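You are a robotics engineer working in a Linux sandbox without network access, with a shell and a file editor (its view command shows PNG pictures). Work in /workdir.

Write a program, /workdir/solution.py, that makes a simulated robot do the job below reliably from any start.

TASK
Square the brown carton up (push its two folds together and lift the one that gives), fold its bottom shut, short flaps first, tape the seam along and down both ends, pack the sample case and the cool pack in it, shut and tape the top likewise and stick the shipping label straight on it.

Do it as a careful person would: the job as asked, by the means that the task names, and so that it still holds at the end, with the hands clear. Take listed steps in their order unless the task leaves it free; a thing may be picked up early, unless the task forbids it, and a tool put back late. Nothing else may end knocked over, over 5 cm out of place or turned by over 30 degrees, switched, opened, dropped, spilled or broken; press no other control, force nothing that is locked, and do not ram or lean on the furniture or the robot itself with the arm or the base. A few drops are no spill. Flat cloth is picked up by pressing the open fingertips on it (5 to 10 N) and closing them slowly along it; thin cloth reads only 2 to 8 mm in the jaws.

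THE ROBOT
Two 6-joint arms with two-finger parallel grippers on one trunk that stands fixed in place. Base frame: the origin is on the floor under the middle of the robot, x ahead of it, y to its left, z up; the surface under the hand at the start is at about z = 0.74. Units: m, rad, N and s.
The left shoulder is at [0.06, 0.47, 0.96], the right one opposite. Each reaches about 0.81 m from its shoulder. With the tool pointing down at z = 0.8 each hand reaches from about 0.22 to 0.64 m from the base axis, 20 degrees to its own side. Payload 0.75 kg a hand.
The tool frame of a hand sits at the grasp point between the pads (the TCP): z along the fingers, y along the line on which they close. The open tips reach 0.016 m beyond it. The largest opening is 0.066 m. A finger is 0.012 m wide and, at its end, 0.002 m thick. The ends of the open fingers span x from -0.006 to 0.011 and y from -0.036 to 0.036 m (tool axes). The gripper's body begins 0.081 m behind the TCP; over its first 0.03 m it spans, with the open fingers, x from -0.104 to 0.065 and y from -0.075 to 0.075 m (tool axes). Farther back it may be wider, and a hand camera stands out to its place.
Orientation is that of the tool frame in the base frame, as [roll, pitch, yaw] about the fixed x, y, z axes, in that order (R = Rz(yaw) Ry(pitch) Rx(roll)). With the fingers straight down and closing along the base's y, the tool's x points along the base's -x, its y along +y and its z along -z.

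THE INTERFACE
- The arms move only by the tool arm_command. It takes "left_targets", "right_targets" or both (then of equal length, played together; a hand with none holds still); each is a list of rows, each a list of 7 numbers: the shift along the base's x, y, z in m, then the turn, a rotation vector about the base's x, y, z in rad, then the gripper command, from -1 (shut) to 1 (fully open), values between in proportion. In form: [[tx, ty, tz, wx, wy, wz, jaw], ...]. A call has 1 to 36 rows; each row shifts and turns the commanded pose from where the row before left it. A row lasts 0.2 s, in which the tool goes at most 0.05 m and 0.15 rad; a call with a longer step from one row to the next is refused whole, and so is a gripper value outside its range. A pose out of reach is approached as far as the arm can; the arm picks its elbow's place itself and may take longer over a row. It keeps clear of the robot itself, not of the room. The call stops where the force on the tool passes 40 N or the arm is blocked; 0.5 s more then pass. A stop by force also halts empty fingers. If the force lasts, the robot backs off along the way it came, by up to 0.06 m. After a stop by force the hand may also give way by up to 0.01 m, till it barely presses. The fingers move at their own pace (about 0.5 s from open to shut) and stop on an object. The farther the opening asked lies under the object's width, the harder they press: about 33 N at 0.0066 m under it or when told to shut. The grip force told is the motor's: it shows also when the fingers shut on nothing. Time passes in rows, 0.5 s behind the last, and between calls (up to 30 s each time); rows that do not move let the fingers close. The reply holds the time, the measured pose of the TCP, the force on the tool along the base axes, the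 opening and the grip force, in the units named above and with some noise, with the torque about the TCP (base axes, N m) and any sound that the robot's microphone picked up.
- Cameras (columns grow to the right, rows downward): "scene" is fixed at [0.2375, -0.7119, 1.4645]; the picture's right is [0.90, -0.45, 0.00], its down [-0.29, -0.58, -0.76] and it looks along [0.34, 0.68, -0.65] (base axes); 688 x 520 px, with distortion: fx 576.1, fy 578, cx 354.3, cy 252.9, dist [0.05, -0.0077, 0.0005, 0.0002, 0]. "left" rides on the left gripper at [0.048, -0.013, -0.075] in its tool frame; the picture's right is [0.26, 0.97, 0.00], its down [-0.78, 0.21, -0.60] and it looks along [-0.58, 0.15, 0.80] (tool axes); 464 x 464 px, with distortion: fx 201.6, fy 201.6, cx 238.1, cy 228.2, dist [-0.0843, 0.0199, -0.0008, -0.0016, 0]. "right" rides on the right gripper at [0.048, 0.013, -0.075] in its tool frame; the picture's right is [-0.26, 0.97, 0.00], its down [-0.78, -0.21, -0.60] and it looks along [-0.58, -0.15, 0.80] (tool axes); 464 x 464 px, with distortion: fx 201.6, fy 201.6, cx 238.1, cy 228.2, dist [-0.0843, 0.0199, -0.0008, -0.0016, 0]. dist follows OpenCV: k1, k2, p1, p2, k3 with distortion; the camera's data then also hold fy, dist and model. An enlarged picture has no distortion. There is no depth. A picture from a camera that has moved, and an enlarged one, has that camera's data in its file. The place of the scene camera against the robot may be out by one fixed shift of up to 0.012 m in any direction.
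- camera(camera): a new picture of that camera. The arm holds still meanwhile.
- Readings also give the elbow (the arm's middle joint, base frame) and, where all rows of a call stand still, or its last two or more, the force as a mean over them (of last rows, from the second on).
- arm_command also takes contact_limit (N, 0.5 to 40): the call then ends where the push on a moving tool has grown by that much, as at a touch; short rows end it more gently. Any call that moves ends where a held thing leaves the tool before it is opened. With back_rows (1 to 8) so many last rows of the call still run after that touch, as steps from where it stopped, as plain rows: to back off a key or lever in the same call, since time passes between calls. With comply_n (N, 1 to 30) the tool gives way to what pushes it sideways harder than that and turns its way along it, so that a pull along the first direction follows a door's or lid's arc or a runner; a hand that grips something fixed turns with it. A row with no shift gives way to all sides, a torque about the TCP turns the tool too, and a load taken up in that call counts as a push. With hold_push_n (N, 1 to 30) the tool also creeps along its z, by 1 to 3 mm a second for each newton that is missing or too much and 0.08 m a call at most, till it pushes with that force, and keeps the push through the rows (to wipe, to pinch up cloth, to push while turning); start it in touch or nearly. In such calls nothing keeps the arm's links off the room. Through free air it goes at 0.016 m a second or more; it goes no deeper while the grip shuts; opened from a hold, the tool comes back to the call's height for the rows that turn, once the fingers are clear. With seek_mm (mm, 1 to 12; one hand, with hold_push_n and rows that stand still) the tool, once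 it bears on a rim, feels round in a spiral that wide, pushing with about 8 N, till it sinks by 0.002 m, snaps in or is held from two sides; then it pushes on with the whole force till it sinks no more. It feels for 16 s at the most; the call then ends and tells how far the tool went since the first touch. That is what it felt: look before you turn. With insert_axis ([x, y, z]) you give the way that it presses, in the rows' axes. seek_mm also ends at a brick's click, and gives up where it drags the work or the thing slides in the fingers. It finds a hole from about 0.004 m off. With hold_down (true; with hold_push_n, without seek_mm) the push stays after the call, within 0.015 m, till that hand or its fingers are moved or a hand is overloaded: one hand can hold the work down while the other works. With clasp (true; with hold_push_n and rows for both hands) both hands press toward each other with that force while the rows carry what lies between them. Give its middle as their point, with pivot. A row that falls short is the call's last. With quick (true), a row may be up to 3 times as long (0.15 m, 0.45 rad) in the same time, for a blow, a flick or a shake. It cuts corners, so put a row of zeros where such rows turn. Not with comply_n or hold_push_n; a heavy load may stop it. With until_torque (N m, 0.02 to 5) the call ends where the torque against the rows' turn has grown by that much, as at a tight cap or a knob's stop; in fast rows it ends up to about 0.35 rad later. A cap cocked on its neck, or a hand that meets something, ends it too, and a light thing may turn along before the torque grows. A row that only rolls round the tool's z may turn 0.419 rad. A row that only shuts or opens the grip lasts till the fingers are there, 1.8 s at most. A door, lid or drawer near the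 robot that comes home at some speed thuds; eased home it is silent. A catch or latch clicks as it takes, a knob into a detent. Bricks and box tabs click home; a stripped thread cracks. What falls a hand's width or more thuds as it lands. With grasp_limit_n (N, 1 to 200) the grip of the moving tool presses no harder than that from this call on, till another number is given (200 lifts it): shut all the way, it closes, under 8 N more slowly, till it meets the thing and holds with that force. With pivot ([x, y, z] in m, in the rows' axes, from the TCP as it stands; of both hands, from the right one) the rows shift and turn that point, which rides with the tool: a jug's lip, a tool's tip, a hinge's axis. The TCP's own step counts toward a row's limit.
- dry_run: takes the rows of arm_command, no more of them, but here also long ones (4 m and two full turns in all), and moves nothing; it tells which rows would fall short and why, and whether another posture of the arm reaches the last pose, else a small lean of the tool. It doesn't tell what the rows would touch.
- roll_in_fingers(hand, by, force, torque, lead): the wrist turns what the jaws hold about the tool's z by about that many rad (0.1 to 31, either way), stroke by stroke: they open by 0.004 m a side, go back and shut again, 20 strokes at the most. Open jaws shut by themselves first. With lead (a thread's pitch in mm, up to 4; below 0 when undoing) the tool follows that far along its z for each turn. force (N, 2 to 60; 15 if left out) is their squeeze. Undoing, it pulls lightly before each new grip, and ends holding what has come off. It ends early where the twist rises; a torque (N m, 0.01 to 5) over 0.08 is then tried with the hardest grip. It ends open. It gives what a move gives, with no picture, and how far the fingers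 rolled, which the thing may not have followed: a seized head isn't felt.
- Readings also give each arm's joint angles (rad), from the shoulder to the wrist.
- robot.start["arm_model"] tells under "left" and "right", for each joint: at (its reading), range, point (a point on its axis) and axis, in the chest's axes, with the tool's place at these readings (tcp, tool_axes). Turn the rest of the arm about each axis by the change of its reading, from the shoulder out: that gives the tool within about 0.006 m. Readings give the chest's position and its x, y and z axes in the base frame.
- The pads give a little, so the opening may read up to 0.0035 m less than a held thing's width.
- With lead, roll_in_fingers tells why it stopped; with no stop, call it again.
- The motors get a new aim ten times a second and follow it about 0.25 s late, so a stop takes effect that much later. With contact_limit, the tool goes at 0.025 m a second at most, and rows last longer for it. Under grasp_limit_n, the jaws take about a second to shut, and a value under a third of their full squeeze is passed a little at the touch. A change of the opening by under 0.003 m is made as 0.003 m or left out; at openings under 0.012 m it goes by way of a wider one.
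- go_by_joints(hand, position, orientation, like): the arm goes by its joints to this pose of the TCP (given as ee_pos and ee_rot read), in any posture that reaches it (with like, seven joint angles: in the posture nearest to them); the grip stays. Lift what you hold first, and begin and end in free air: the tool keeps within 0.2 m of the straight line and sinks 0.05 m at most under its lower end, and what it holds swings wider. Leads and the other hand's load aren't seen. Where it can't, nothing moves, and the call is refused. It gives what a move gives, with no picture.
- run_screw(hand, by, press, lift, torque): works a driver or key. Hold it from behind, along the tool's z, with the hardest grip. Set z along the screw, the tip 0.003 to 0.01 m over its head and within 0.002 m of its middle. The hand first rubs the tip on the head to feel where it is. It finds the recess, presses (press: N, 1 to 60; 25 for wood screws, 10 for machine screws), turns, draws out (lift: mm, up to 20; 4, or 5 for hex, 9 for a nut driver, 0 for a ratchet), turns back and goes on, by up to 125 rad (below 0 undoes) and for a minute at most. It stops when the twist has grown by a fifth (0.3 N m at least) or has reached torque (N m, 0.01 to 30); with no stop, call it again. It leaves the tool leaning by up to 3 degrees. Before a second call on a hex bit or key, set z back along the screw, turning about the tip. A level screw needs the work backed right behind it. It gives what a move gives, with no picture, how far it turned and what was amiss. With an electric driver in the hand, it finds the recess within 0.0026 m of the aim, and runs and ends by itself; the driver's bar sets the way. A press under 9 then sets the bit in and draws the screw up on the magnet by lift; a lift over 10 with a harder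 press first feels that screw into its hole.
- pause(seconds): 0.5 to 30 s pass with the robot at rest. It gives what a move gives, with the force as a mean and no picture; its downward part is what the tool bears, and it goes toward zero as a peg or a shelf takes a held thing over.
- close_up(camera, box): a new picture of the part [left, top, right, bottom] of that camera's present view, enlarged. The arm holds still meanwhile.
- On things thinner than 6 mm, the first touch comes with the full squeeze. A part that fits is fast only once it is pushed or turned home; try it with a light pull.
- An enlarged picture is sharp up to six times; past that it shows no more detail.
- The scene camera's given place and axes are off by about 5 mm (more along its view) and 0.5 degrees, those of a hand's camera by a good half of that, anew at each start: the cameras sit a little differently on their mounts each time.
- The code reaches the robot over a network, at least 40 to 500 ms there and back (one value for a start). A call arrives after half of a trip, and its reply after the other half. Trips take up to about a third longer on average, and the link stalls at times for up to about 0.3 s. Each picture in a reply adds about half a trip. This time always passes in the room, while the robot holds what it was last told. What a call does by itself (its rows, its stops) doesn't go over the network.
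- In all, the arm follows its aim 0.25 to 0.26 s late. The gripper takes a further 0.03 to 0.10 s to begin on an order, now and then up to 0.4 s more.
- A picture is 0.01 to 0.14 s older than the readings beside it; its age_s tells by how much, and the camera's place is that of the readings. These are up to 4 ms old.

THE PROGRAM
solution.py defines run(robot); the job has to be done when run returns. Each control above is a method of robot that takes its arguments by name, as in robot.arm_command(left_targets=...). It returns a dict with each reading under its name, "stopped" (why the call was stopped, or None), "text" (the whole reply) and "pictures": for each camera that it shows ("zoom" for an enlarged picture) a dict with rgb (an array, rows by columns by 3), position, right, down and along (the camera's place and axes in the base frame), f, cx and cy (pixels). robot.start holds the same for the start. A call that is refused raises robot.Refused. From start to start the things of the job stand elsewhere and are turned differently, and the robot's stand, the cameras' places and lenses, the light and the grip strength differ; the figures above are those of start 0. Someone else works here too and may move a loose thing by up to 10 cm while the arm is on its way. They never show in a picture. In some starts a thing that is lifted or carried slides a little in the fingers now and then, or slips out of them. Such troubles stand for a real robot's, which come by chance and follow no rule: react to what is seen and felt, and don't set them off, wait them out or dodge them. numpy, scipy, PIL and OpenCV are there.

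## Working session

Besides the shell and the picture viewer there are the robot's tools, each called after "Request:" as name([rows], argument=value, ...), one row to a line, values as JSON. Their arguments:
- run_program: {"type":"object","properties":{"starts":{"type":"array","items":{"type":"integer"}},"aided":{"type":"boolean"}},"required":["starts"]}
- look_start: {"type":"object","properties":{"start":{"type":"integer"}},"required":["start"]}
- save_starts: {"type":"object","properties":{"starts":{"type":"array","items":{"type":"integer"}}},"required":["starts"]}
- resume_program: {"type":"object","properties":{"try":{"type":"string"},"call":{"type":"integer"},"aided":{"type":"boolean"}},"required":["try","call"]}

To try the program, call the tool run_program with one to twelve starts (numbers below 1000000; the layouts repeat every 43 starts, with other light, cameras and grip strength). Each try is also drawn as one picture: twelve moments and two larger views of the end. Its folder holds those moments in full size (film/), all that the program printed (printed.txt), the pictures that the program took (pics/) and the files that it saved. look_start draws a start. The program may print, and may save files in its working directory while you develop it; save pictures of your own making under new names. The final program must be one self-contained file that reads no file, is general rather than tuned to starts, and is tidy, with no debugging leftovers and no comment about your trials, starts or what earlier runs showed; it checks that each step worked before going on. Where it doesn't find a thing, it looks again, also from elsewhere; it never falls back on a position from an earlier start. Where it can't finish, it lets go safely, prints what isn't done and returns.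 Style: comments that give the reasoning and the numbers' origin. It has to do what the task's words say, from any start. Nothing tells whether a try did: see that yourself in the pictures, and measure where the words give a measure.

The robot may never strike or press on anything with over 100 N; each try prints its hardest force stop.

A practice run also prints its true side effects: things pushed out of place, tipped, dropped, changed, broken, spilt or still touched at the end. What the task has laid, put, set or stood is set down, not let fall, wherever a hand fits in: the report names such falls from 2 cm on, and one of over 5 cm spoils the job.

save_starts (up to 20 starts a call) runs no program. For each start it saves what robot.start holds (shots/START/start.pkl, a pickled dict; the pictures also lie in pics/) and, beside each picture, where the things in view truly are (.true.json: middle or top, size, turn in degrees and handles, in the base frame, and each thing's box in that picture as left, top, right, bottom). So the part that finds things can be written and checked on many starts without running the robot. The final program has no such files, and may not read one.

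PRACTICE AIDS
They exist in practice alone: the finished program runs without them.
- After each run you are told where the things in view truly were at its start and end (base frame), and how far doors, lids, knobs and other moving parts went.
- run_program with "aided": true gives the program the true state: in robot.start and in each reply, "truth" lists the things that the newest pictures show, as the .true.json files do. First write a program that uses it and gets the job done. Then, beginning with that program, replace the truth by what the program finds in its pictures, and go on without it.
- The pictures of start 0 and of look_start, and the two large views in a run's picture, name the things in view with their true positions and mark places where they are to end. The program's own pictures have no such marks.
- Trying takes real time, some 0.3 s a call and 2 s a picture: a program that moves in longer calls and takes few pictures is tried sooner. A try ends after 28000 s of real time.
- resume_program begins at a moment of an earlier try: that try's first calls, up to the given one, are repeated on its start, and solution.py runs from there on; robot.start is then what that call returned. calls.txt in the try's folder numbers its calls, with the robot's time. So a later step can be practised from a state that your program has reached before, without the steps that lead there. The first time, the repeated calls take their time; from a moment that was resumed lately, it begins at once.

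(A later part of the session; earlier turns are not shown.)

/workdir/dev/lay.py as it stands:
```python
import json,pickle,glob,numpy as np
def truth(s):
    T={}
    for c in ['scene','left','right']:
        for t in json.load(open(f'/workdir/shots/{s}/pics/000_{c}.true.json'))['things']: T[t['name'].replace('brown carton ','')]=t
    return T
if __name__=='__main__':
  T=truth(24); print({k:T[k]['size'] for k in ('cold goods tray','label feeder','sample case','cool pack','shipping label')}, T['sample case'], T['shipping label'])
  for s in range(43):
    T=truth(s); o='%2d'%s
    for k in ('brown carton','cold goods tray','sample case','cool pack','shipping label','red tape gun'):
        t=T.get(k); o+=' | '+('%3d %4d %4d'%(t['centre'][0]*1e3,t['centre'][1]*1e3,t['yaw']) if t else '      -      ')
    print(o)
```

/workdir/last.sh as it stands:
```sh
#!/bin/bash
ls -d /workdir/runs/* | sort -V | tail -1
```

```bash
cd /workdir; cat dev/debug.py dev/dry.py mk.sh rs.sh brief.sh
```

```text
# ======== debug harness
import sys, pickle, time, types, os, io, traceback
np.set_printoptions(precision=3, suppress=True, linewidth=200)
_m=sys.modules.setdefault('sol',types.ModuleType('sol'))
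def _register():
    for k,v in list(globals().items()):
        if isinstance(v,type) and k[0].isupper() and v.__module__==Pose.__module__ and k!='Rotation': setattr(_m,k,v)
    for v in list(vars(_m).values()):
        if isinstance(v,type): v.__module__='sol'
def mm(v): return re.sub(r' +',' ',str(np.round(np.asarray(v)*1e3).astype(int))).replace('[ ','[')
def ints(v): return re.sub(r' +',' ',str(np.round(np.asarray(v)).astype(int))).replace('[ ','[')
NAMES={'carton':'brown carton','tape gun':'red tape gun'}
class DJob(Job):
    verbose=False
    def __init__(s,robot):
        s.n=0; s.T={}; s.fresh={}; s.npic=0; s.hist=[]; s.note(robot.start); super().__init__(robot)
    def note(s,r):
        if r.get('truth') is not None and (r.get('truth') or not s.fresh):
            s.fresh={t['name'].replace('brown carton ',''):t for t in r['truth']}; s.T.update(s.fresh)
    def state(s): return {k:v for k,v in s.__dict__.items() if k not in('robot','hist','verbose')}|{'reply':{k:v for k,v in s.reply.items() if k!='pictures'}}
    def call(s,name,**k):
        r=super().call(name,**k); s.n+=1; s.note(r)
        s.hist.append((s.n,name,k,{a:b for a,b in r.items() if a not in('pictures','truth')}))
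        if name in('camera','close_up'): s.npic+=1
        why=(r.get('stopped') or '')+' '.join(l for l in r['text'].split('\n') if 'out of reach' in l)
        if why and 'as was asked' not in why: print('  STOP',s.n,why[:160])
        for l in r['text'].split('\n'):
            if 'heard' in l and 'rip' not in l: print('  [%d]'%s.n,l[:100])
        return r
    def move(s,ways,**k):
        r=super().move(ways,**k)
        if s.verbose and k.get('step')!=.048: s.show('mv',['right'] if 'right' in ways and s.arm['right'].held else list(ways))
        return r
    def errors(s,thing):
        t=s.T.get(NAMES.get(thing.name,thing.name))
        if not t: return ''
        if thing is s.carton:
            if thing.stance=='tube': return 'e%s %.1f'%(mm(thing.x[:2]-t['centre'][:2]),deg(wrap(thing.x[2]-rad(t['yaw']))))+' | '+s.flaps()
            try: l,r=[V(*s.T[k+' wall']['centre']) for k in HANDS]
            except KeyError: return ''
            return 'e%s %.1f'%(mm(thing.pose.p-(l+r)/2),deg(wrap(thing.x[2]-np.arctan2(*(r-l)[1::-1]),np.pi)))+' | '+s.flaps()
        return 'e%s %.1f'%(mm(thing.pose.p-t['centre']),deg(wrap(thing.x[2]-rad(t['yaw']+90*(thing is s.label)),np.pi)))
    def flaps(s):
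        o=''
        for k,t in sorted(s.T.items()):
            if 'now' in t and abs(t['now'])>=1 and k not in ('right wall','left wall'): o+=''.join(w[0] for w in k.split()[:2])+':%d '%(t['now'] if k!='back wall' else 180-t['now'])
        return o
    def measure(s,thing,views,*a,**k):
        FITS.clear(); t0=time.process_time(); ok=super().measure(thing,views,*a,**k); f=FITS[-1] if FITS else None
        x=thing.x
        print('  [%d] %s %s %s'%(s.n,'saw' if ok else 'MISSED',thing.name,''.join(w.eye.name[0] for w in views)),' '.join('%.2f/%d'%(f.share,f.met) for f in FITS),
              (mm(x[:2])+' %.0f '%deg(x[2])+(ints(deg(x[3:8]))+' ' if thing is s.carton else '')+s.errors(thing)) if ok else '')
        LOOKS.append(pickle.dumps(dict(n=s.n,ok=ok,thing=thing,fit=f,pictures=[(w.eye.name,w.n,w.q) for w in views],optics=s.optics,T=s.T)))
        return ok
    def view(s,name):
        w=super().view(name); w.n=s.n; return w
    def rate(s,h,way,skip=()):
        r=super().rate(h,way,skip); s.last_rate=getattr(s,'last_rate',[])[-30:]+[r[0]]; return r
    def approach(s,thing,origin,cameras=CAMERAS,**o):
        c=super().approach(thing,origin,cameras,**o)
        print('  approach',{h[0]:(k,int(100*s.rate(h,[origin()@p for p in o[h][k]],[thing])[0])) for h,k in c.items()}); return c
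    def roller(s):
        a=s.arm['right']; T=s.read('right'); G=T@a.held[1].inv(); K=s.carton.rim
        o='est%s s%.0f'%(mm(K.inv()@(G@Gun.roller)),deg(np.arctan2(G.R[0,0],-G.R[2,0])))
        g=s.fresh.get('red tape gun')
        try:
            c=V(*g['centre']); d=unit(V(*g['handles'][0])-c); w=-T.R[:,2]; w=unit(w-d*(w@d)); e=np.cross(w,d); u=-.984*d+.178*e; v=-.178*d-.984*e
            l,r=[V(*s.T[k+' wall']['centre']) for k in HANDS]; Kt=Pose((l+r)/2+HEIGHT/2*Z,K.R)
            o+=' true%s s%.0f'%(mm(Kt.inv()@(c+Gun.roller[0]*u+Gun.roller[1]*v)),deg(np.arctan2(u[0],-u[2])))
        except (KeyError,TypeError): pass
        return o+' F%s T%.2f w%.0f'%(ints(s.force('right')),V(*s.reply['right_wrist_torque'])@T.R[:,2],1e3*s.width('right'))
    def measure_held(s,h,*a,**k):
        ok=super().measure_held(h,*a,**k); f=FITS[-1]; th,g=s.arm[h].held
        print('  [%d] held %.2f/%d d%s %s'%(s.n,f.share,f.met,mm(f.x[:3]),ints(deg(f.x[3:]))),s.roller() if th is s.gun else ''); return ok
    def pic(s,cam='scene'): return s.call('camera',camera=cam)['pictures'][cam]
    def zoom_at(s,p,half=0.2):
        c=SCENE[0]; d=np.asarray(p)-c['position']; z=d@c['along']
        u=c['cx']+c['f']*(d@c['right'])/z; v=c['cy']+c['f']*(d@c['down'])/z; w=half*c['f']/z
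        try: s.call('close_up',camera='scene',box=[int(b) for b in (max(0,u-w*1.33),max(0,v-w),min(688,u+w*1.33),min(520,v+w))])
        except s.robot.Refused: pass
    def show(s,tag='',hands=HANDS):
        o='  [%d] %s'%(s.n,tag)
        if hands==['right'] and s.arm['right'].held and s.arm['right'].held[0] is s.gun: return print(o,s.roller(),'rip'*s.heard('rip'))
        for h in hands:
            r=s.read(h); g=s.goal(h); o+=' |%s%s e%s F%s w%.0f'%(h[0],mm(r.p),mm(r.p-g.p),ints(s.force(h)),1e3*s.width(h))
        c=s.fresh.get('brown carton')
        print(o,('C%s y%d t%s '%(mm(c['centre']),c['yaw'],c['tilt'])+s.flaps()) if c else '')
FITS=[]; LOOKS=[]; SCENE=[]
_fit=Fit.__init__
def _init(self,*a,**k): _fit(self,*a,**k); FITS.append(self)
Fit.__init__=_init
RESUME=None; UNTIL=99; VERBOSE=(); SNAP=(7,8,9,13,15,17,20,22,23)
def extra(b):
    if UNTIL<99: return
    for h in HANDS:
        for k in range(2): b.view_from_elsewhere(h,b.carton.pose.p,.25)
        b.rest(h)
def run(robot):
    cv2.setNumThreads(1); sys.stdout=open('log.txt','w',buffering=1); _register(); states={}; first=0
    if RESUME:
        old=pickle.load(open(f'/workdir/runs/{RESUME[0]}/states.pkl','rb')); first=RESUME[1]
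        states={k:v for k,v in old.items() if k=='scene' or k<first}; SCENE.append(old['scene'])
        b=DJob.__new__(DJob); b.__dict__.update(pickle.loads(old[first])); b.robot=robot; b.hist=[]; b.npic=0
    else:
        b=DJob(robot); SCENE.append({k:v for k,v in robot.start['pictures']['scene'].items() if k!='rgb'})
    states['scene']=SCENE[0]; t0=time.time()
    try:
        for i,(what,step,*args) in enumerate(b.steps()):
            if i<first: continue
            states[i]=pickle.dumps(b.state()); print('== %d %s (call %d, t %.0f, real %.0f)'%(i,what,b.n,b.reply['t'],time.time()-t0))
            if i>=UNTIL: break
            b.verbose=i in VERBOSE; step(*args); b.verbose=False
            if i in SNAP: b.zoom_at(b.carton.pose.p,.15)
        else:
            states[i+1]=pickle.dumps(b.state()); print('== %d ALL DONE (call %d, t %.0f, real %.0f)'%(i+1,b.n,b.reply['t'],time.time()-t0))
        extra(b)
    except Trouble as e:
        print('TROUBLE',b.n,e,np.round(getattr(b,'last_rate',[])[-6:],2)); b.show(); b.pic(); b.pic('left'); b.pic('right')
    except Exception: print('CRASH',traceback.format_exc()[-900:])
    finally:
        pickle.dump(b.hist,open('hist.pkl','wb')); pickle.dump(states,open('states.pkl','wb')); pickle.dump(LOOKS,open('looks.pkl','wb'))
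"""planning check without physics: python3 dev/dry.py [layouts]"""
exec(open('/workdir/dev/lib.py').read())
import traceback,os
KNOWN={4:{'brown carton':dict(centre=[.477,-.159],yaw=-106),'red tape gun':dict(centre=[.538,-.477],yaw=-17)},10:{'brown carton':dict(centre=[.45,-.08],yaw=-100)},13:{'red tape gun':dict(centre=[.439,-.53],yaw=-22)},17:{'red tape gun':dict(centre=[.491,-.506],yaw=-14)}}
try: KNOWN.update(pickle.load(open('/workdir/dev/known.pkl','rb')))
except FileNotFoundError: pass
class Robot:
    class Refused(Exception): pass
    def __init__(s,st): s.start=st
class Dry(Job):
    def __init__(s,n):
        super().__init__(Robot(shot(n))); T={**truth(n),**KNOWN.get(n,{})}; c=T['brown carton']; s.notes=[]; s.calls=0; s.flips=0
        T.setdefault('red tape gun',dict(centre=[c['centre'][0]+.04,c['centre'][1]-.372],yaw=0))
        for th,k in ((s.carton,'brown carton'),(s.gun,'red tape gun'),(s.label,'shipping label'),(s.case,'sample case'),(s.pack,'cool pack')):
            th.x[:3]=*T[k]['centre'][:2],rad(T[k]['yaw']+90*(th is s.label)); th.seen=True
    def call(s,name,**k): s.calls+=1; s.flips+=name=='go_by_joints'; return dict(stopped=None,text='')
    def joints(s,h): return s.arm[h].q if s.arm[h].q is not None else super().joints(h)
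    def read(s,h): return s.arm[h].tool(s.arm[h].q)
    def width(s,h): return .022 if getattr(s,'last',None) is s.gun else .051
    def heard(s,x): return True
    def view(s,name): s.calls+=1; return s
    def measure(s,*a,**k): return True
    def measure_held(s,*a,**k): return True
    def taped(s,*a,**k): return True
    def survey(s):
        s.rest(*HANDS); s.furnish()
    def travel(s,h,pose,q=None):
        if q is not None and getattr(s,'rated',.25)<.1 and sys._getframe(1).f_code.co_name!='approach': s.notes.append('(%d)'%(100*s.rated))
        super().travel(h,pose,q)
    def rate(s,*a):
        r=super().rate(*a); s.rated=r[0]; return r
    def swing(s,h,qs,jaw):
        a=s.arm[h]
        if a.held and a.held[0] is s.gun:
            t=max(abs(np.cross(a.tool(q).R@a.load[1],Z)@a.tool(q).R[:,1]) for q in qs)
            if t>.032: s.notes.append('TQ%d'%(1e3*t))
        return super().swing(h,qs,jaw)
    def drag(s,spot,x): s.notes.append('drag%s%d'%((1e3*(spot.p-s.carton.spot.p)[:2]).round(),deg(spot.yaw-s.carton.spot.yaw))); super().drag(spot,x)
    def feel(s,poses,*a): s.move(poses); return {h:0. for h in poses}
    def approach(s,thing,origin,cameras=CAMERAS,**o):
        s.last=thing
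        try: c=super().approach(thing,origin,cameras,**o)
        except Trouble:
            s.notes.append('!'+' '.join('%.2f'%max(s.rate(h,[origin()@p for p in w],[thing])[0] for w in o[h].values()) for h in o)); raise
        m=[100*s.rate(h,[origin()@p for p in o[h][k]],[thing])[0] for h,k in c.items()]
        if min(m)<7.5: s.notes.append('/'.join('%d'%x for x in m))
        return c
def dry(n):
    b=Dry(n); t0=time.time()
    for what,step,*a in b.steps()[:int(os.environ.get('N',99))]:
        k=len(b.notes)
        try: step(*a); b.notes+=['<'+what[:8]+'>']*(len(b.notes)>k)
        except Trouble as e: b.notes.append('TROUBLE %s: %s'%(what,e)); break
    return '%d: '%n+' '.join(b.notes) if b.notes else ''
if __name__=='__main__':
    from multiprocessing import Pool
    with Pool(2) as P:
        for l in P.imap(dry,[int(a) for a in sys.argv[1:]] or range(43)): l and print(l,flush=True)
def explain(b,h,way,skip=()):
    m,q=Job.rate(b,h,way,skip); arm=b.arm[h]; print('rate %.2f'%m)
    for p in way:
        q=arm.solve(p,q); P,r=b.cloud(h,q,-1 if p.jaw is None else p.jaw,False); names=['table','trunk','back','tray'][:len(b.fixtures)]; boxes=list(b.fixtures)
        for t in b.things:
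            for x in t.bounds(): boxes.append(x); names.append(t.name)
        g=[]
        for K,half in boxes:
            d=np.abs((P-K.p)@K.R)-half; d=np.linalg.norm(np.maximum(d,0),axis=1)+np.minimum(d.max(1),0)-r; g.append((d.min(),d.argmin()))
        print(np.round(p.p,3),np.round(q,2),[(names[k],int(1e3*g[k][0]),int(g[k][1])) for k in np.argsort([x[0] for x in g])[:2]])
def upto(n,i):
    b=Dry(n)
    for what,step,*a in b.steps()[:i]: step(*a)
    return b
#!/bin/bash
cd /workdir; cat src/[1-8]*.py dev/debug.py "$@" > solution.py; python3 -m py_compile solution.py
#!/bin/bash
# rs.sh run step until [verbose steps]: build for a resume and print the call number
cd /workdir; R=$(basename runs/$1*); echo "RESUME=('$R',$2); UNTIL=$3; VERBOSE=($4,)" | sed 's/(,)/()/' > dev/cur.py; ./mk.sh dev/cur.py $5
grep -h "^== $2 " runs/$R/log.txt | tail -1; echo $R
#!/bin/bash
# per start: stops, misses, troubles and the last lines
cd /workdir; N=${2:-$(basename $(./last.sh) | cut -d_ -f1)}; date +%T
for d in runs/${N}_*; do echo "#### $d"; python3 - "$d/log.txt" ${1:-6} <<'P'
import sys,re
L=[re.sub(r' w0| t90|[a-z][bt]:(89|90|91) |bw:(89|90|91) ','',l.rstrip()) for l in open(sys.argv[1])]; k=int(sys.argv[2]); step=''
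for i,l in enumerate(L):
    if l.startswith('=='): step=l.split()[1]
    if i>=len(L)-k or re.search('STOP|MISSED|TROUBLE|CRASH|RETRY|heard|CHECK',l): print(step,l[:190])
P
done
```

```bash
cd /workdir; cat src/30_vision.py; cat dev/lib.py dev/ed.py
```

```text
# ---------------------------------------------------------------- seeing
# A thing is a list of convex solids, each (colour, corners), built from a few numbers. It is measured by
# moving those numbers until the solids' outline lies on the edges of that colour in all pictures at once.

# For each colour, the mix of R, G and B in which its edges stand out. With the table taken as white, the
# differences are blind to shadows on the table.
CONTRAST = dict(card=(1, 0, -1), orange=(1, 0, -1), blue=(-1, 0, 1), red=(1, -2, 1), roll=(1, 0, -1),
                white=(1, 1, 1), black=(-1, -1, -1))
# How far (m, rad) the cameras may be from where they are told to be. A hand: as in Arm.fault; the wrist joints
# are off by degrees. The scene camera: a shift and a turn. On top of that, from one picture to the next: SLIP.
FAULT = dict(hand=np.r_[rad([1.3, 0.5, 0.5, 2.5, 2.5, 3]), [0.007] * 3, [0.0015] * 3, [rad(0.4)] * 3],
             scene=np.repeat([0.01, rad(0.6)], 3))
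SLIP = dict(hand=np.repeat([0.001, rad(0.25)], 3), scene=np.repeat([0.0005, rad(0.03)], 3))
SAMPLE_STEP = 5         # px between the samples along an outline
EDGE_NOISE = 1.0        # px; more than a single edge's, as neighbouring samples err together


def given_pose(picture):
    return Pose(picture['position'], np.column_stack([picture[k] for k in ('right', 'down', 'along')]))


class Eye:
    """A camera: what carries it, its place on that, and the colour that the table has in its pictures."""

    def __init__(self, name, part, arm=None, told=nudged(np.zeros(6))):
        self.name, self.part, self.arm, self.kind = name, part, arm, 'hand' if arm else 'scene'
        self.told = self.mount = told
        self.white = None


class Optics:
    """The three cameras, and all that is known of their faults: one vector with its covariance."""

    def __init__(self, arms, told):
        self.eye = {h: Eye(h, slice(15 * i, 15 * i + 15), arms[h], told[h]) for i, h in enumerate(HANDS)}
        self.eye['scene'] = Eye('scene', slice(30, 36))
        self.fault = np.zeros(36)
        self.unknown = np.diag(np.concatenate([FAULT[e.kind] for e in self.eye.values()]) ** 2)
        # The faults are such that a hand pointing down over the table is within some millimetres of its reading.
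        rows = []
        for h, arm in arms.items():
            q = arm.solve(Pose(V(0.4, 0.15 * arm.side, 0.85), frame(-Z, x=-X)))
            rows.append(np.zeros((3, 36)))
            rows[-1][:, self.eye[h].part] = V(*[arm.tool(q, d).p - arm.tool(q).p for d in 1e-5 * np.eye(15)]).T / 1e-5
        J = np.vstack(rows) / 0.004
        self.covariance = self.unknown = np.linalg.inv(np.linalg.inv(self.unknown) + J.T @ J)

    def forget(self):
        self.covariance = self.unknown
        self.adopt(np.zeros(36))

    def learn(self, fit):
        """Keep what a fit has shown. A little is forgotten each time, as the faults also depend on the posture."""
        self.covariance = fit.covariance + 0.002 * self.unknown
        self.adopt(fit.fault)

    def adopt(self, fault):
        self.fault = fault
        for eye in self.eye.values():
            if eye.arm:
                arm = eye.arm
                arm.fault = self.fault[eye.part]
                arm.goal = arm.tool(arm.q).but(jaw=arm.goal.jaw, push=arm.goal.push)


class View:
    """One picture, without distortion and sorted into colours."""

    def __init__(self, optics, name, picture):
        self.optics, self.eye = optics, optics.eye[name]
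        self.raw = given_pose(picture) @ self.eye.told.inv()
        self.q = self.eye.arm.unchain(self.raw, self.eye.arm.q) if self.eye.arm else None
        self.f, self.c = V(picture['f'], picture.get('fy', picture['f'])), V(picture['cx'], picture['cy'])
        rgb = np.asarray(picture['rgb'], np.uint8)
        if 'dist' in picture:
            K = V((self.f[0], 0, self.c[0]), (0, self.f[1], self.c[1]), (0, 0, 1))
            rgb = cv2.undistort(rgb, K, V(*picture['dist']))
        self.size = V(*rgb.shape[1::-1])
        self.place()
        if self.eye.white is None:
            self.eye.white = self.table_colour(rgb)
        self.rgb = ((rgb + 1.0) / self.eye.white).astype(np.float32)
        self.masks = self.sort_colours()

    def carried(self, fault):
        return self.eye.arm.tool(self.q, fault) if self.eye.arm else self.raw @ nudged(fault)

    def place(self, fault=None, slip=np.zeros(6)):
        self.carrier = self.carried((self.optics.fault if fault is None else fault)[self.eye.part]) @ nudged(slip)
        self.camera = self.carrier @ self.eye.mount

    def sway(self):
        """How each fault shifts and turns what carries the camera, in its own axes."""
        fault, sway = self.optics.fault[self.eye.part], np.zeros((6, 36))
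        back = self.carried(fault).inv()
        moved = [back @ self.carried(fault + d) for d in 1e-4 * np.eye(len(fault))]
        sway[:, self.eye.part] = V(*[np.r_[m.p, rotvec(m.R)] for m in moved]).T / 1e-4
        return sway

    def project(self, points):
        d = (points - self.camera.p) @ self.camera.R
        return self.c + self.f * d[..., :2] / np.maximum(d[..., 2:], 0.02), d[..., 2]

    def sees(self, uv, depth, border=3):
        return (depth > 0.03) & (uv > border).all(-1) & (uv < self.size - 1 - border).all(-1)

    def on_level(self, uv, z):
        d = np.concatenate([(uv - self.c) / self.f, np.ones(uv.shape[:-1] + (1,))], -1) @ self.camera.R.T
        return self.camera.p + d * (z - self.camera.p[2]) / np.minimum(d[..., 2:], -0.05)

    def table_colour(self, rgb):
        """The commonest pale colour where the table must be."""
        x, y = np.meshgrid(np.arange(0.27, 0.75, 0.008), np.arange(-0.5, 0.6, 0.008))
        uv, depth = self.project(np.column_stack([x.ravel(), y.ravel(), np.full(x.size, TABLE)]))
        u, v = uv[self.sees(uv, depth)].astype(int).T
        p = cv2.blur(rgb, (5, 5))[v, u] + 1.0
        tint = np.log(p[:, ::2] / p[:, 1:2])
        pale = (p[:, 1] > 80) & (np.abs(tint - (-0.11, -0.03)) < 0.23).all(1)
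        if pale.sum() < 100:
            raise Trouble('the %s camera does not see the table' % self.eye.name)
        p, tint = p[pale], tint[pale]
        near = np.linalg.norm(tint[::10, None] - tint, axis=2) < 0.03
        return np.median(p[near[(near @ p[:, 1]).argmax()]], 0)

    def sort_colours(self):
        """Tints are log(R/G) and log(B/G): card (0.33, -0.43), tape (0.5, -0.9), sample case (0.75, -1.0),
        gun (1.1, -0.2), cool pack (-0.2, 0.15), label (0.12, -0.1); the robot is dark and nearly grey."""
        R, G, B = cv2.split(cv2.GaussianBlur(self.rgb, (0, 0), 0.8) + 0.01)
        r, b, top = np.log(R / G), np.log(B / G), np.maximum(np.maximum(R, G), B)
        warm = (r - b > 0.52) & (R - B > 0.07)
        red = (r > 0.25) & (r + b > 0.28) & (R > 0.1)
        orange = warm & ~red & (r > 0.59 - np.maximum(0, b + 0.75) * 0.35)
        card = warm & ~red & ~orange & (r > 0.2)
        masks = dict(card=card, orange=orange, red=red, roll=red | warm & (r - b > 0.98),
                     blue=(b - r > 0.17) & (b > 0.03) & (top > 0.2), white=(top > 0.85) & (r > 0.05) & ~warm,
                     black=(top < 0.36) & ~warm, dim=(top < 0.5) & ~warm)
        for colour, mask in masks.items():
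            square = np.ones((7, 7) if colour == 'dim' else (3, 3), np.uint8)       # blurred edges look dim too
            mask = cv2.morphologyEx(cv2.morphologyEx(mask.astype(np.uint8), cv2.MORPH_OPEN, square), cv2.MORPH_CLOSE, square)
            if colour in ('orange', 'blue', 'white'):       # these have print on them
                cv2.drawContours(mask, cv2.findContours(mask, cv2.RETR_EXTERNAL, cv2.CHAIN_APPROX_SIMPLE)[0], -1, 1, -1)
            masks[colour] = mask
        return masks

    def blank(self, solids):
        """Take these solids for part of the robot, whatever colour they reflect."""
        cover = cv2.dilate(sum(self.draw(solids).values()), np.ones((13, 13), np.uint8))
        self.masks = {colour: mask | cover if colour == 'dim' else mask & ~cover for colour, mask in self.masks.items()}

    def hidden(self, colour):
        """Where the robot may be in the way. White and black things are told by brightness alone."""
        return self.masks['dim'] * (colour not in ('white', 'black')) & ~self.masks[colour]

    def draw(self, solids, scale=1.0):
        """For each colour, the part of the picture that the solids cover."""
        covers = {}
        for colour, corners in solids:
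            cover = covers.setdefault(colour, np.zeros((self.size[::-1] * scale).astype(int), np.uint8))
            uv, depth = self.project(corners)
            if depth.max() > 0.03:
                cv2.fillConvexPoly(cover, cv2.convexHull((uv * scale * 8).astype(np.int32)), 1, shift=3)
        return covers

    def outline(self, solids):
        """Samples of the outline: their colours, the weights of the corners that they lie between, their places
        in the picture and the way out."""
        corners = np.vstack([c for _, c in solids])
        at, _ = self.project(corners)
        first, hulls, samples = 0, [], []
        for colour, own in solids:
            i = first + cv2.convexHull(at[first:first + len(own)].astype(np.float32), returnPoints=False)[:, 0]
            j = np.roll(i, -1)
            lengths = np.linalg.norm(at[j] - at[i], axis=1)
            normals = (at[j] - at[i])[:, ::-1] * (1, -1) / (lengths[:, None] + 1e-9)
            hulls.append((colour, normals, (normals * at[i]).sum(1)))
            for a, b, normal, count in zip(i, j, normals, np.minimum(80, lengths / SAMPLE_STEP + 0.5).astype(int)):
                samples += [(len(hulls) - 1, a, b, (k + 0.5) / count, *normal) for k in range(count)]
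            first += len(own)
        samples = V(*samples).reshape(-1, 6)
        (owner, a, b), share, out = samples[:, :3].astype(int).T, samples[:, 3], samples[:, 4:]
        colours = np.array([colour for colour, _ in solids])[owner]
        weights = np.eye(first)[a] * (1 - share[:, None]) + np.eye(first)[b] * share[:, None]
        uv, depth = self.project(weights @ corners)
        keep = self.sees(uv, depth, 5)
        for colour, normals, limits in hulls:
            for beyond in (0.1, 3):
                keep &= (colours != colour) | ((uv + beyond * out) @ normals.T > limits).any(1)
        return colours[keep], weights[keep], uv[keep], out[keep]

    def edges(self, colour, uv, out, reach):
        """How far outward of each sample the colour ends (nan: nowhere near), and which samples can be judged."""
        t = np.arange(-reach - 3, reach + 4)
        line = uv[:, None] + t[:, None] * out[:, None]
        inside, hidden = sample(self.masks[colour], line) > 0, sample(self.hidden(colour), line, 1) > 0
        ends = inside[:, 2:-4] & inside[:, 3:-3] & ~inside[:, 4:-2] & ~inside[:, 6:] & ~hidden[:, 5:-1] & ~hidden[:, 6:]
        cost = np.where(ends, np.abs(t[3:-3] + 0.5), np.inf)
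        rough = t[3:-3][cost.argmin(1)] + 0.5
        # To a fraction of a pixel: the middle of the contrast's fall.
        s = np.arange(-3.5, 4)
        line = uv[:, None] + (rough[:, None] + s)[..., None] * out[:, None]
        fall = np.maximum(0, -np.diff(sample(self.rgb, line, smooth=True) @ V(*CONTRAST[colour]), axis=1)) ** 2 + 1e-12
        offset = np.where(ends.any(1), rough + fall @ (s[1:] - 0.5) / fall.sum(1), np.nan)
        behind = sum(sample(self.masks[c], uv - 3 * out) for c in ('card', 'orange', 'blue') if c != colour) * ~inside[:, reach]
        return offset, ~hidden[:, reach:reach + 7].any(1) & (behind == 0)


def sample(image, uv, beyond=0, smooth=False):
    flat = uv.reshape(-1, 1, 2).astype(np.float32)
    if not len(flat):
        return np.zeros(uv.shape[:-1] + image.shape[2:])
    parts = [cv2.remap(image, flat[k:k + 30000], None, cv2.INTER_LINEAR if smooth else cv2.INTER_NEAREST, borderValue=beyond)
             for k in range(0, len(flat), 30000)]
    return np.concatenate(parts).reshape(uv.shape[:-1] + image.shape[2:])


class Fit:
    """The numbers of a shape that suit the pictures best, how sure each is, and how much of the outline was met.
    The cameras' faults and slips are solved for as well, unless the shape is fixed to the hand that looks."""

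    def __init__(self, shape, guess, spread, views, reaches=(20, 12, 8, 5, 3, 3), in_hand=False):
        optics, n = views[0].optics, len(guess)
        start = np.r_[guess, optics.fault, np.zeros(6 * len(views))]
        prior = np.linalg.inv(block_diag(np.diag(V(*spread) ** 2), optics.covariance,
                                         *[np.diag(SLIP[view.eye.kind] ** 2) for view in views]))
        sways = [np.hstack([view.sway(), np.eye(6 * len(views))[6 * i:6 * i + 6]]) * (not in_hand) for i, view in enumerate(views)]
        state = start
        for reach in reaches:
            for view, slip in zip(views, state[n + 36:].reshape(-1, 6)):
                view.place(state[n:n + 36], slip)
            J, offsets, judged = self.measure(shape, state[:n], views, sways, reach)
            J, e, step = J[np.isfinite(offsets)], offsets[np.isfinite(offsets)], 0 * state
            # Edges that belong to something else lose their weight round by round.
            for scale in (reach, reach / 2, reach / 4):
                w = 1 / (1 + ((e - J @ step) / scale) ** 2) / max(EDGE_NOISE, reach / 2) ** 2
                normal = prior + J.T @ (w[:, None] * J)
                step = np.linalg.solve(normal, J.T @ (w * e) - prior @ (state - start))
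            state = state + step
        covariance = np.linalg.inv(normal)
        self.x, self.spread = state[:n], np.sqrt(np.diag(covariance)[:n])
        self.fault, self.covariance = state[n:n + 36], covariance[n:n + 36, n:n + 36]
        self.met = int((np.abs(np.nan_to_num(offsets, nan=9))[judged] < 2.5).sum())
        self.share = self.met / max(1, judged.sum())

    @staticmethod
    def measure(shape, x, views, sways, reach):
        """The edges' offsets from the outline, and how the outline moves with each unknown."""
        solids = shape(x)
        corners = np.vstack([c for _, c in solids])
        moves = [(np.vstack([c for _, c in shape(x + d)]) - corners) / 1e-4 for d in 1e-4 * np.eye(len(x))]
        Js, offsets, judged = [np.zeros((0, len(x) + sways[0].shape[1]))], [np.zeros(0)], [np.zeros(0, bool)]
        for view, sway in zip(views, sways):
            colours, weights, uv, out = view.outline(solids)
            camera, carrier, points = view.camera, view.carrier, weights @ corners
            depth = (points - camera.p) @ camera.R[:, 2]
            slope = np.column_stack([out * view.f, -(out * (uv - view.c)).sum(1)]) / depth[:, None] @ camera.R.T
            J = np.column_stack([(slope * (weights @ move)).sum(1) for move in moves]
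                                + [-np.hstack([slope @ carrier.R, np.cross(points - carrier.p, slope) @ carrier.R]) @ sway])
            for colour in sorted(set(colours)):
                mine = colours == colour
                offset, plain = view.edges(colour, uv[mine], out[mine], reach)
                Js.append(J[mine])
                offsets.append(offset)
                judged.append(plain)
        return np.vstack(Js), np.concatenate(offsets), np.concatenate(judged)


def search(shape, guess, views, yaws):
    """A rough place from nothing: the shape is tried on every patch of its colour, at each of the yaws, and the
    best tries are shifted and turned until they cover the most of that colour and the least of anything else."""
    solids, gains, tries = shape(V(*guess)), [], []
    colour = solids[0][0]
    for view in views:
        view.place()
        size = tuple((view.size / 4).astype(int))
        gains.append({c: cv2.resize(2.0 * view.masks[c] + view.hidden(c) - 1, size, interpolation=cv2.INTER_AREA)
                      for c in {c for c, _ in solids}})
        _, _, stats, centres = cv2.connectedComponentsWithStats(view.masks[colour])
        for k in 1 + np.argsort(-stats[1:, 4])[:3]:
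            for yaw in yaws:
                middles = [p.mean(0) for c, p in shape(V(0, 0, yaw, *guess[3:])) if c == colour]
                for middle in middles if len(middles) < 3 else [np.mean(middles, 0)]:
                    x, y, _ = view.on_level(centres[k], middle[2]) - middle
                    if stats[k, 4] > 60 and 0.1 < x < 0.9 and abs(y) < 0.8:
                        tries.append(V(x, y, yaw, *guess[3:]))

    def gain(x):
        solids = shape(x)
        return sum(g[c][cover > 0].sum() for view, g in zip(views, gains) for c, cover in view.draw(solids, 0.25).items())

    def climb(x):
        best = gain(x)
        for step in (0.04, 0.02, 0.01, 0.005):
            moves = [s * d for d in np.eye(len(x))[:3] * V(step, step, 6 * step)[:, None] for s in (1, -1)]
            for _ in range(8):
                value, k = max((gain(x + d), k) for k, d in enumerate(moves))
                if value <= best:
                    break
                best, x = value, x + moves[k]
        return best, x

    return [x for _, x in sorted(map(climb, sorted(tries, key=gain)[-3:]), key=lambda t: -t[0])]


import pickle,sys,glob,json,time
from PIL import Image
for f in sorted(glob.glob('/workdir/src/[1-8]*.py')): exec(open(f).read())
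np.set_printoptions(precision=2, suppress=True, linewidth=200)
sys.path.insert(0,'/workdir/dev')
from lay import truth
def states(run):
    S=pickle.load(open(f'/workdir/runs/{run}/states.pkl','rb')); return {k:pickle.loads(v) for k,v in S.items()}
def P_(v): return Pose(*v[1:])
def raw(rep,h): return Pose(rep[h+'_ee_pos'], Rotation.from_euler('xyz', rep[h+'_ee_rot']).as_matrix())
def load(f):
    c=json.load(open(f[:-4]+'.json')); c={k:(np.array(v) if isinstance(v,list) else v) for k,v in c.items()}
    c['rgb']=np.array(Image.open(f).convert('RGB')); return c
def shot(s): return pickle.load(open(f'/workdir/shots/{s}/start.pkl','rb'))
ST=shot(0)
TOLD={h:raw(ST,h).inv()@given_pose(ST['pictures'][h]) for h in HANDS}
def optics_of(st):
    arms={h:Arm(h) for h in HANDS}
    for h,a in arms.items(): a.q=np.delete(st[h+'_joint angles'],2); a.goal=raw(st,h).but(jaw=1)
    O=Optics(arms,{h:raw(st,h).inv()@given_pose(st['pictures'][h]) for h in HANDS})
    for n,p in st['pictures'].items(): View(O,n,p)
    return O
def run_views(run,O=None):
    """all pictures of a run: (call number, View, reply before)"""
    S=states(run); H=pickle.load(open(f'/workdir/runs/{run}/hist.pkl','rb')); n0=max(S)-len(H)
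    if O is None: O=optics_of({**S[0]['reply'],'pictures':{n:load(f'/workdir/runs/{run}/pics/000_{n}.png') for n in ('scene','left','right')}})
    F=[f for f in sorted(glob.glob(f'/workdir/runs/{run}/pics/*.png')) if '/000_' not in f]; out=[]
    for i,(name,k,r) in enumerate(H):
        if name in('camera','close_up'):
            f=F.pop(0); st=S[n0+i]
            for h in HANDS: O.eye[h].arm.q=np.delete(st['reply'][h+'_joint angles'],2)
            w=View(O,k['camera'],load(f)); w.n=n0+i+1; w.T=S[n0+i+1]['T']; w.file=f; w.reply=st['reply']; out.append(w)
    return O,out
def overlay(view,solids,k=1,crop=False,reach=3):
    im=cv2.resize((view.rgb*175).clip(0,255).astype(np.uint8),None,fx=k,fy=k)
    col,w,uv,out=view.outline(solids)
    for c in set(col):
        m=col==c; off,j=view.edges(c,uv[m],out[m],reach)
        for p,o,jj in zip(uv[m],off,j):
            cv2.circle(im,tuple((((p+.5)*k-.5)*8).astype(int).tolist()),9,(0,255,0) if abs(o)<2.5 else (255,0,255) if jj else (80,80,255),-1,cv2.LINE_AA,3)
    if crop and len(uv):
        c=(uv.min(0)+uv.max(0))/2*k; h=(uv.max(0)-uv.min(0)).max()*k*.6+8; im=cv2.getRectSubPix(im,(int(2*h),int(2*h)),tuple(map(float,c)))
    return im
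def sheet(ims,cols=4,w=400,labels=None):
    T=[]
    for i,im in enumerate(ims):
        f=w/max(im.shape[:2]); t=np.zeros((w,w,3),np.uint8); r=cv2.resize(im,None,fx=f,fy=f,interpolation=cv2.INTER_AREA)[:w,:w]; t[:r.shape[0],:r.shape[1]]=r
        if labels: cv2.putText(t,str(labels[i]),(3,14),0,.5,(255,255,0),1,cv2.LINE_AA)
        T.append(t)
    while len(T)%cols: T.append(T[0]*0)
    Image.fromarray(np.vstack([np.hstack(T[i:i+cols]) for i in range(0,len(T),cols)])).save('/workdir/pics/s.png')
PAL=dict(dim=(70,70,70),black=(0,0,0),card=(190,140,70),roll=(255,255,0),orange=(255,100,0),red=(200,0,0),blue=(0,100,255),white=(255,255,255))
def classes(view):
    im=np.full(view.rgb.shape,160,np.uint8)
    for k,c in PAL.items(): im[view.masks[k]>0]=c
    return im
def calibrated(s,pin=True):
    O,W=run_views(f'069_start{s}'); t=W[-1].T['brown carton']; g=V(*t['centre'][:2],rad(t['yaw']),rad(2))
    for h in HANDS:
        o=np.median([Fit(lambda v:fingers(w.carrier@Pose(v,np.eye(3)),.066),ZERO,[.003]*3,[w],(12,8,5,3,3),True).x for w in W if w.eye.name==h],0); O.eye[h].mount=O.eye[h].told.but(shift=-o)
    O.learn(Fit(tube,g,[1e-3,1e-3,.005,1e-4],W[:1]+W[3:],(30,30,20,12,8,5,3,3)))
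    for w in W: w.place()
    return O,W
def crop(w,p,half,im=None):
    uv,d=w.project(np.asarray(p)[None]); h=half*w.f[0]/d[0]
    return cv2.resize(cv2.getRectSubPix((w.rgb*175).clip(0,255).astype(np.uint8) if im is None else im,(int(2*h),int(2*h)),tuple(map(float,uv[0]))),(400,400),interpolation=cv2.INTER_CUBIC)
import types
def register():
    m=sys.modules.setdefault('sol',types.ModuleType('sol'))
    for k,v in list(globals().items()):
        if isinstance(v,type): setattr(m,k,v)
register()
def rundir(r): return glob.glob('/workdir/runs/'+r+'*')[0]
def looks(r): return [pickle.loads(l) for l in pickle.load(open(rundir(r)+'/looks.pkl','rb'))]
def hist(r): return pickle.load(open(rundir(r)+'/hist.pkl','rb'))
def state(r,i): return pickle.loads(pickle.load(open(rundir(r)+'/states.pkl','rb'))[i])
def pic_file(r,n):
    """file of the picture taken by call n"""
    F=[f for f in sorted(glob.glob(rundir(r)+'/pics/*.png'),key=lambda f:int(f.split('/')[-1].split('_')[0])) if '/000_' not in f]
    N=[m for m,name,k,_ in hist(r) if name in('camera','close_up')]
    return F[len(F)-len(N)+N.index(n)]
def look_views(r,l):
    O=l['optics']; W=[]
    for name,n,q in l['pictures']:
        if q is not None: O.eye[name].arm.q=q
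        W.append(View(O,name,load(pic_file(r,n))))
    return W
def sub(f,a,b):
    import glob; f=glob.glob('/workdir/src/%s*'%f)[0] if '/' not in f else '/workdir/'+f
    s=open(f).read(); assert s.count(a)==1,(f,a[:60],s.count(a)); open(f,'w').write(s.replace(a,b))
def between(f,a,b,new):
    """replace from the start of a up to the start of b"""
    import glob; f=glob.glob('/workdir/src/%s*'%f)[0] if '/' not in f else '/workdir/'+f
    s=open(f).read(); assert s.count(a)==1,(f,a[:60],s.count(a)); i=s.index(a); j=s.index(b,i+1) if b else len(s); open(f,'w').write(s[:i]+new+s[j:])
```

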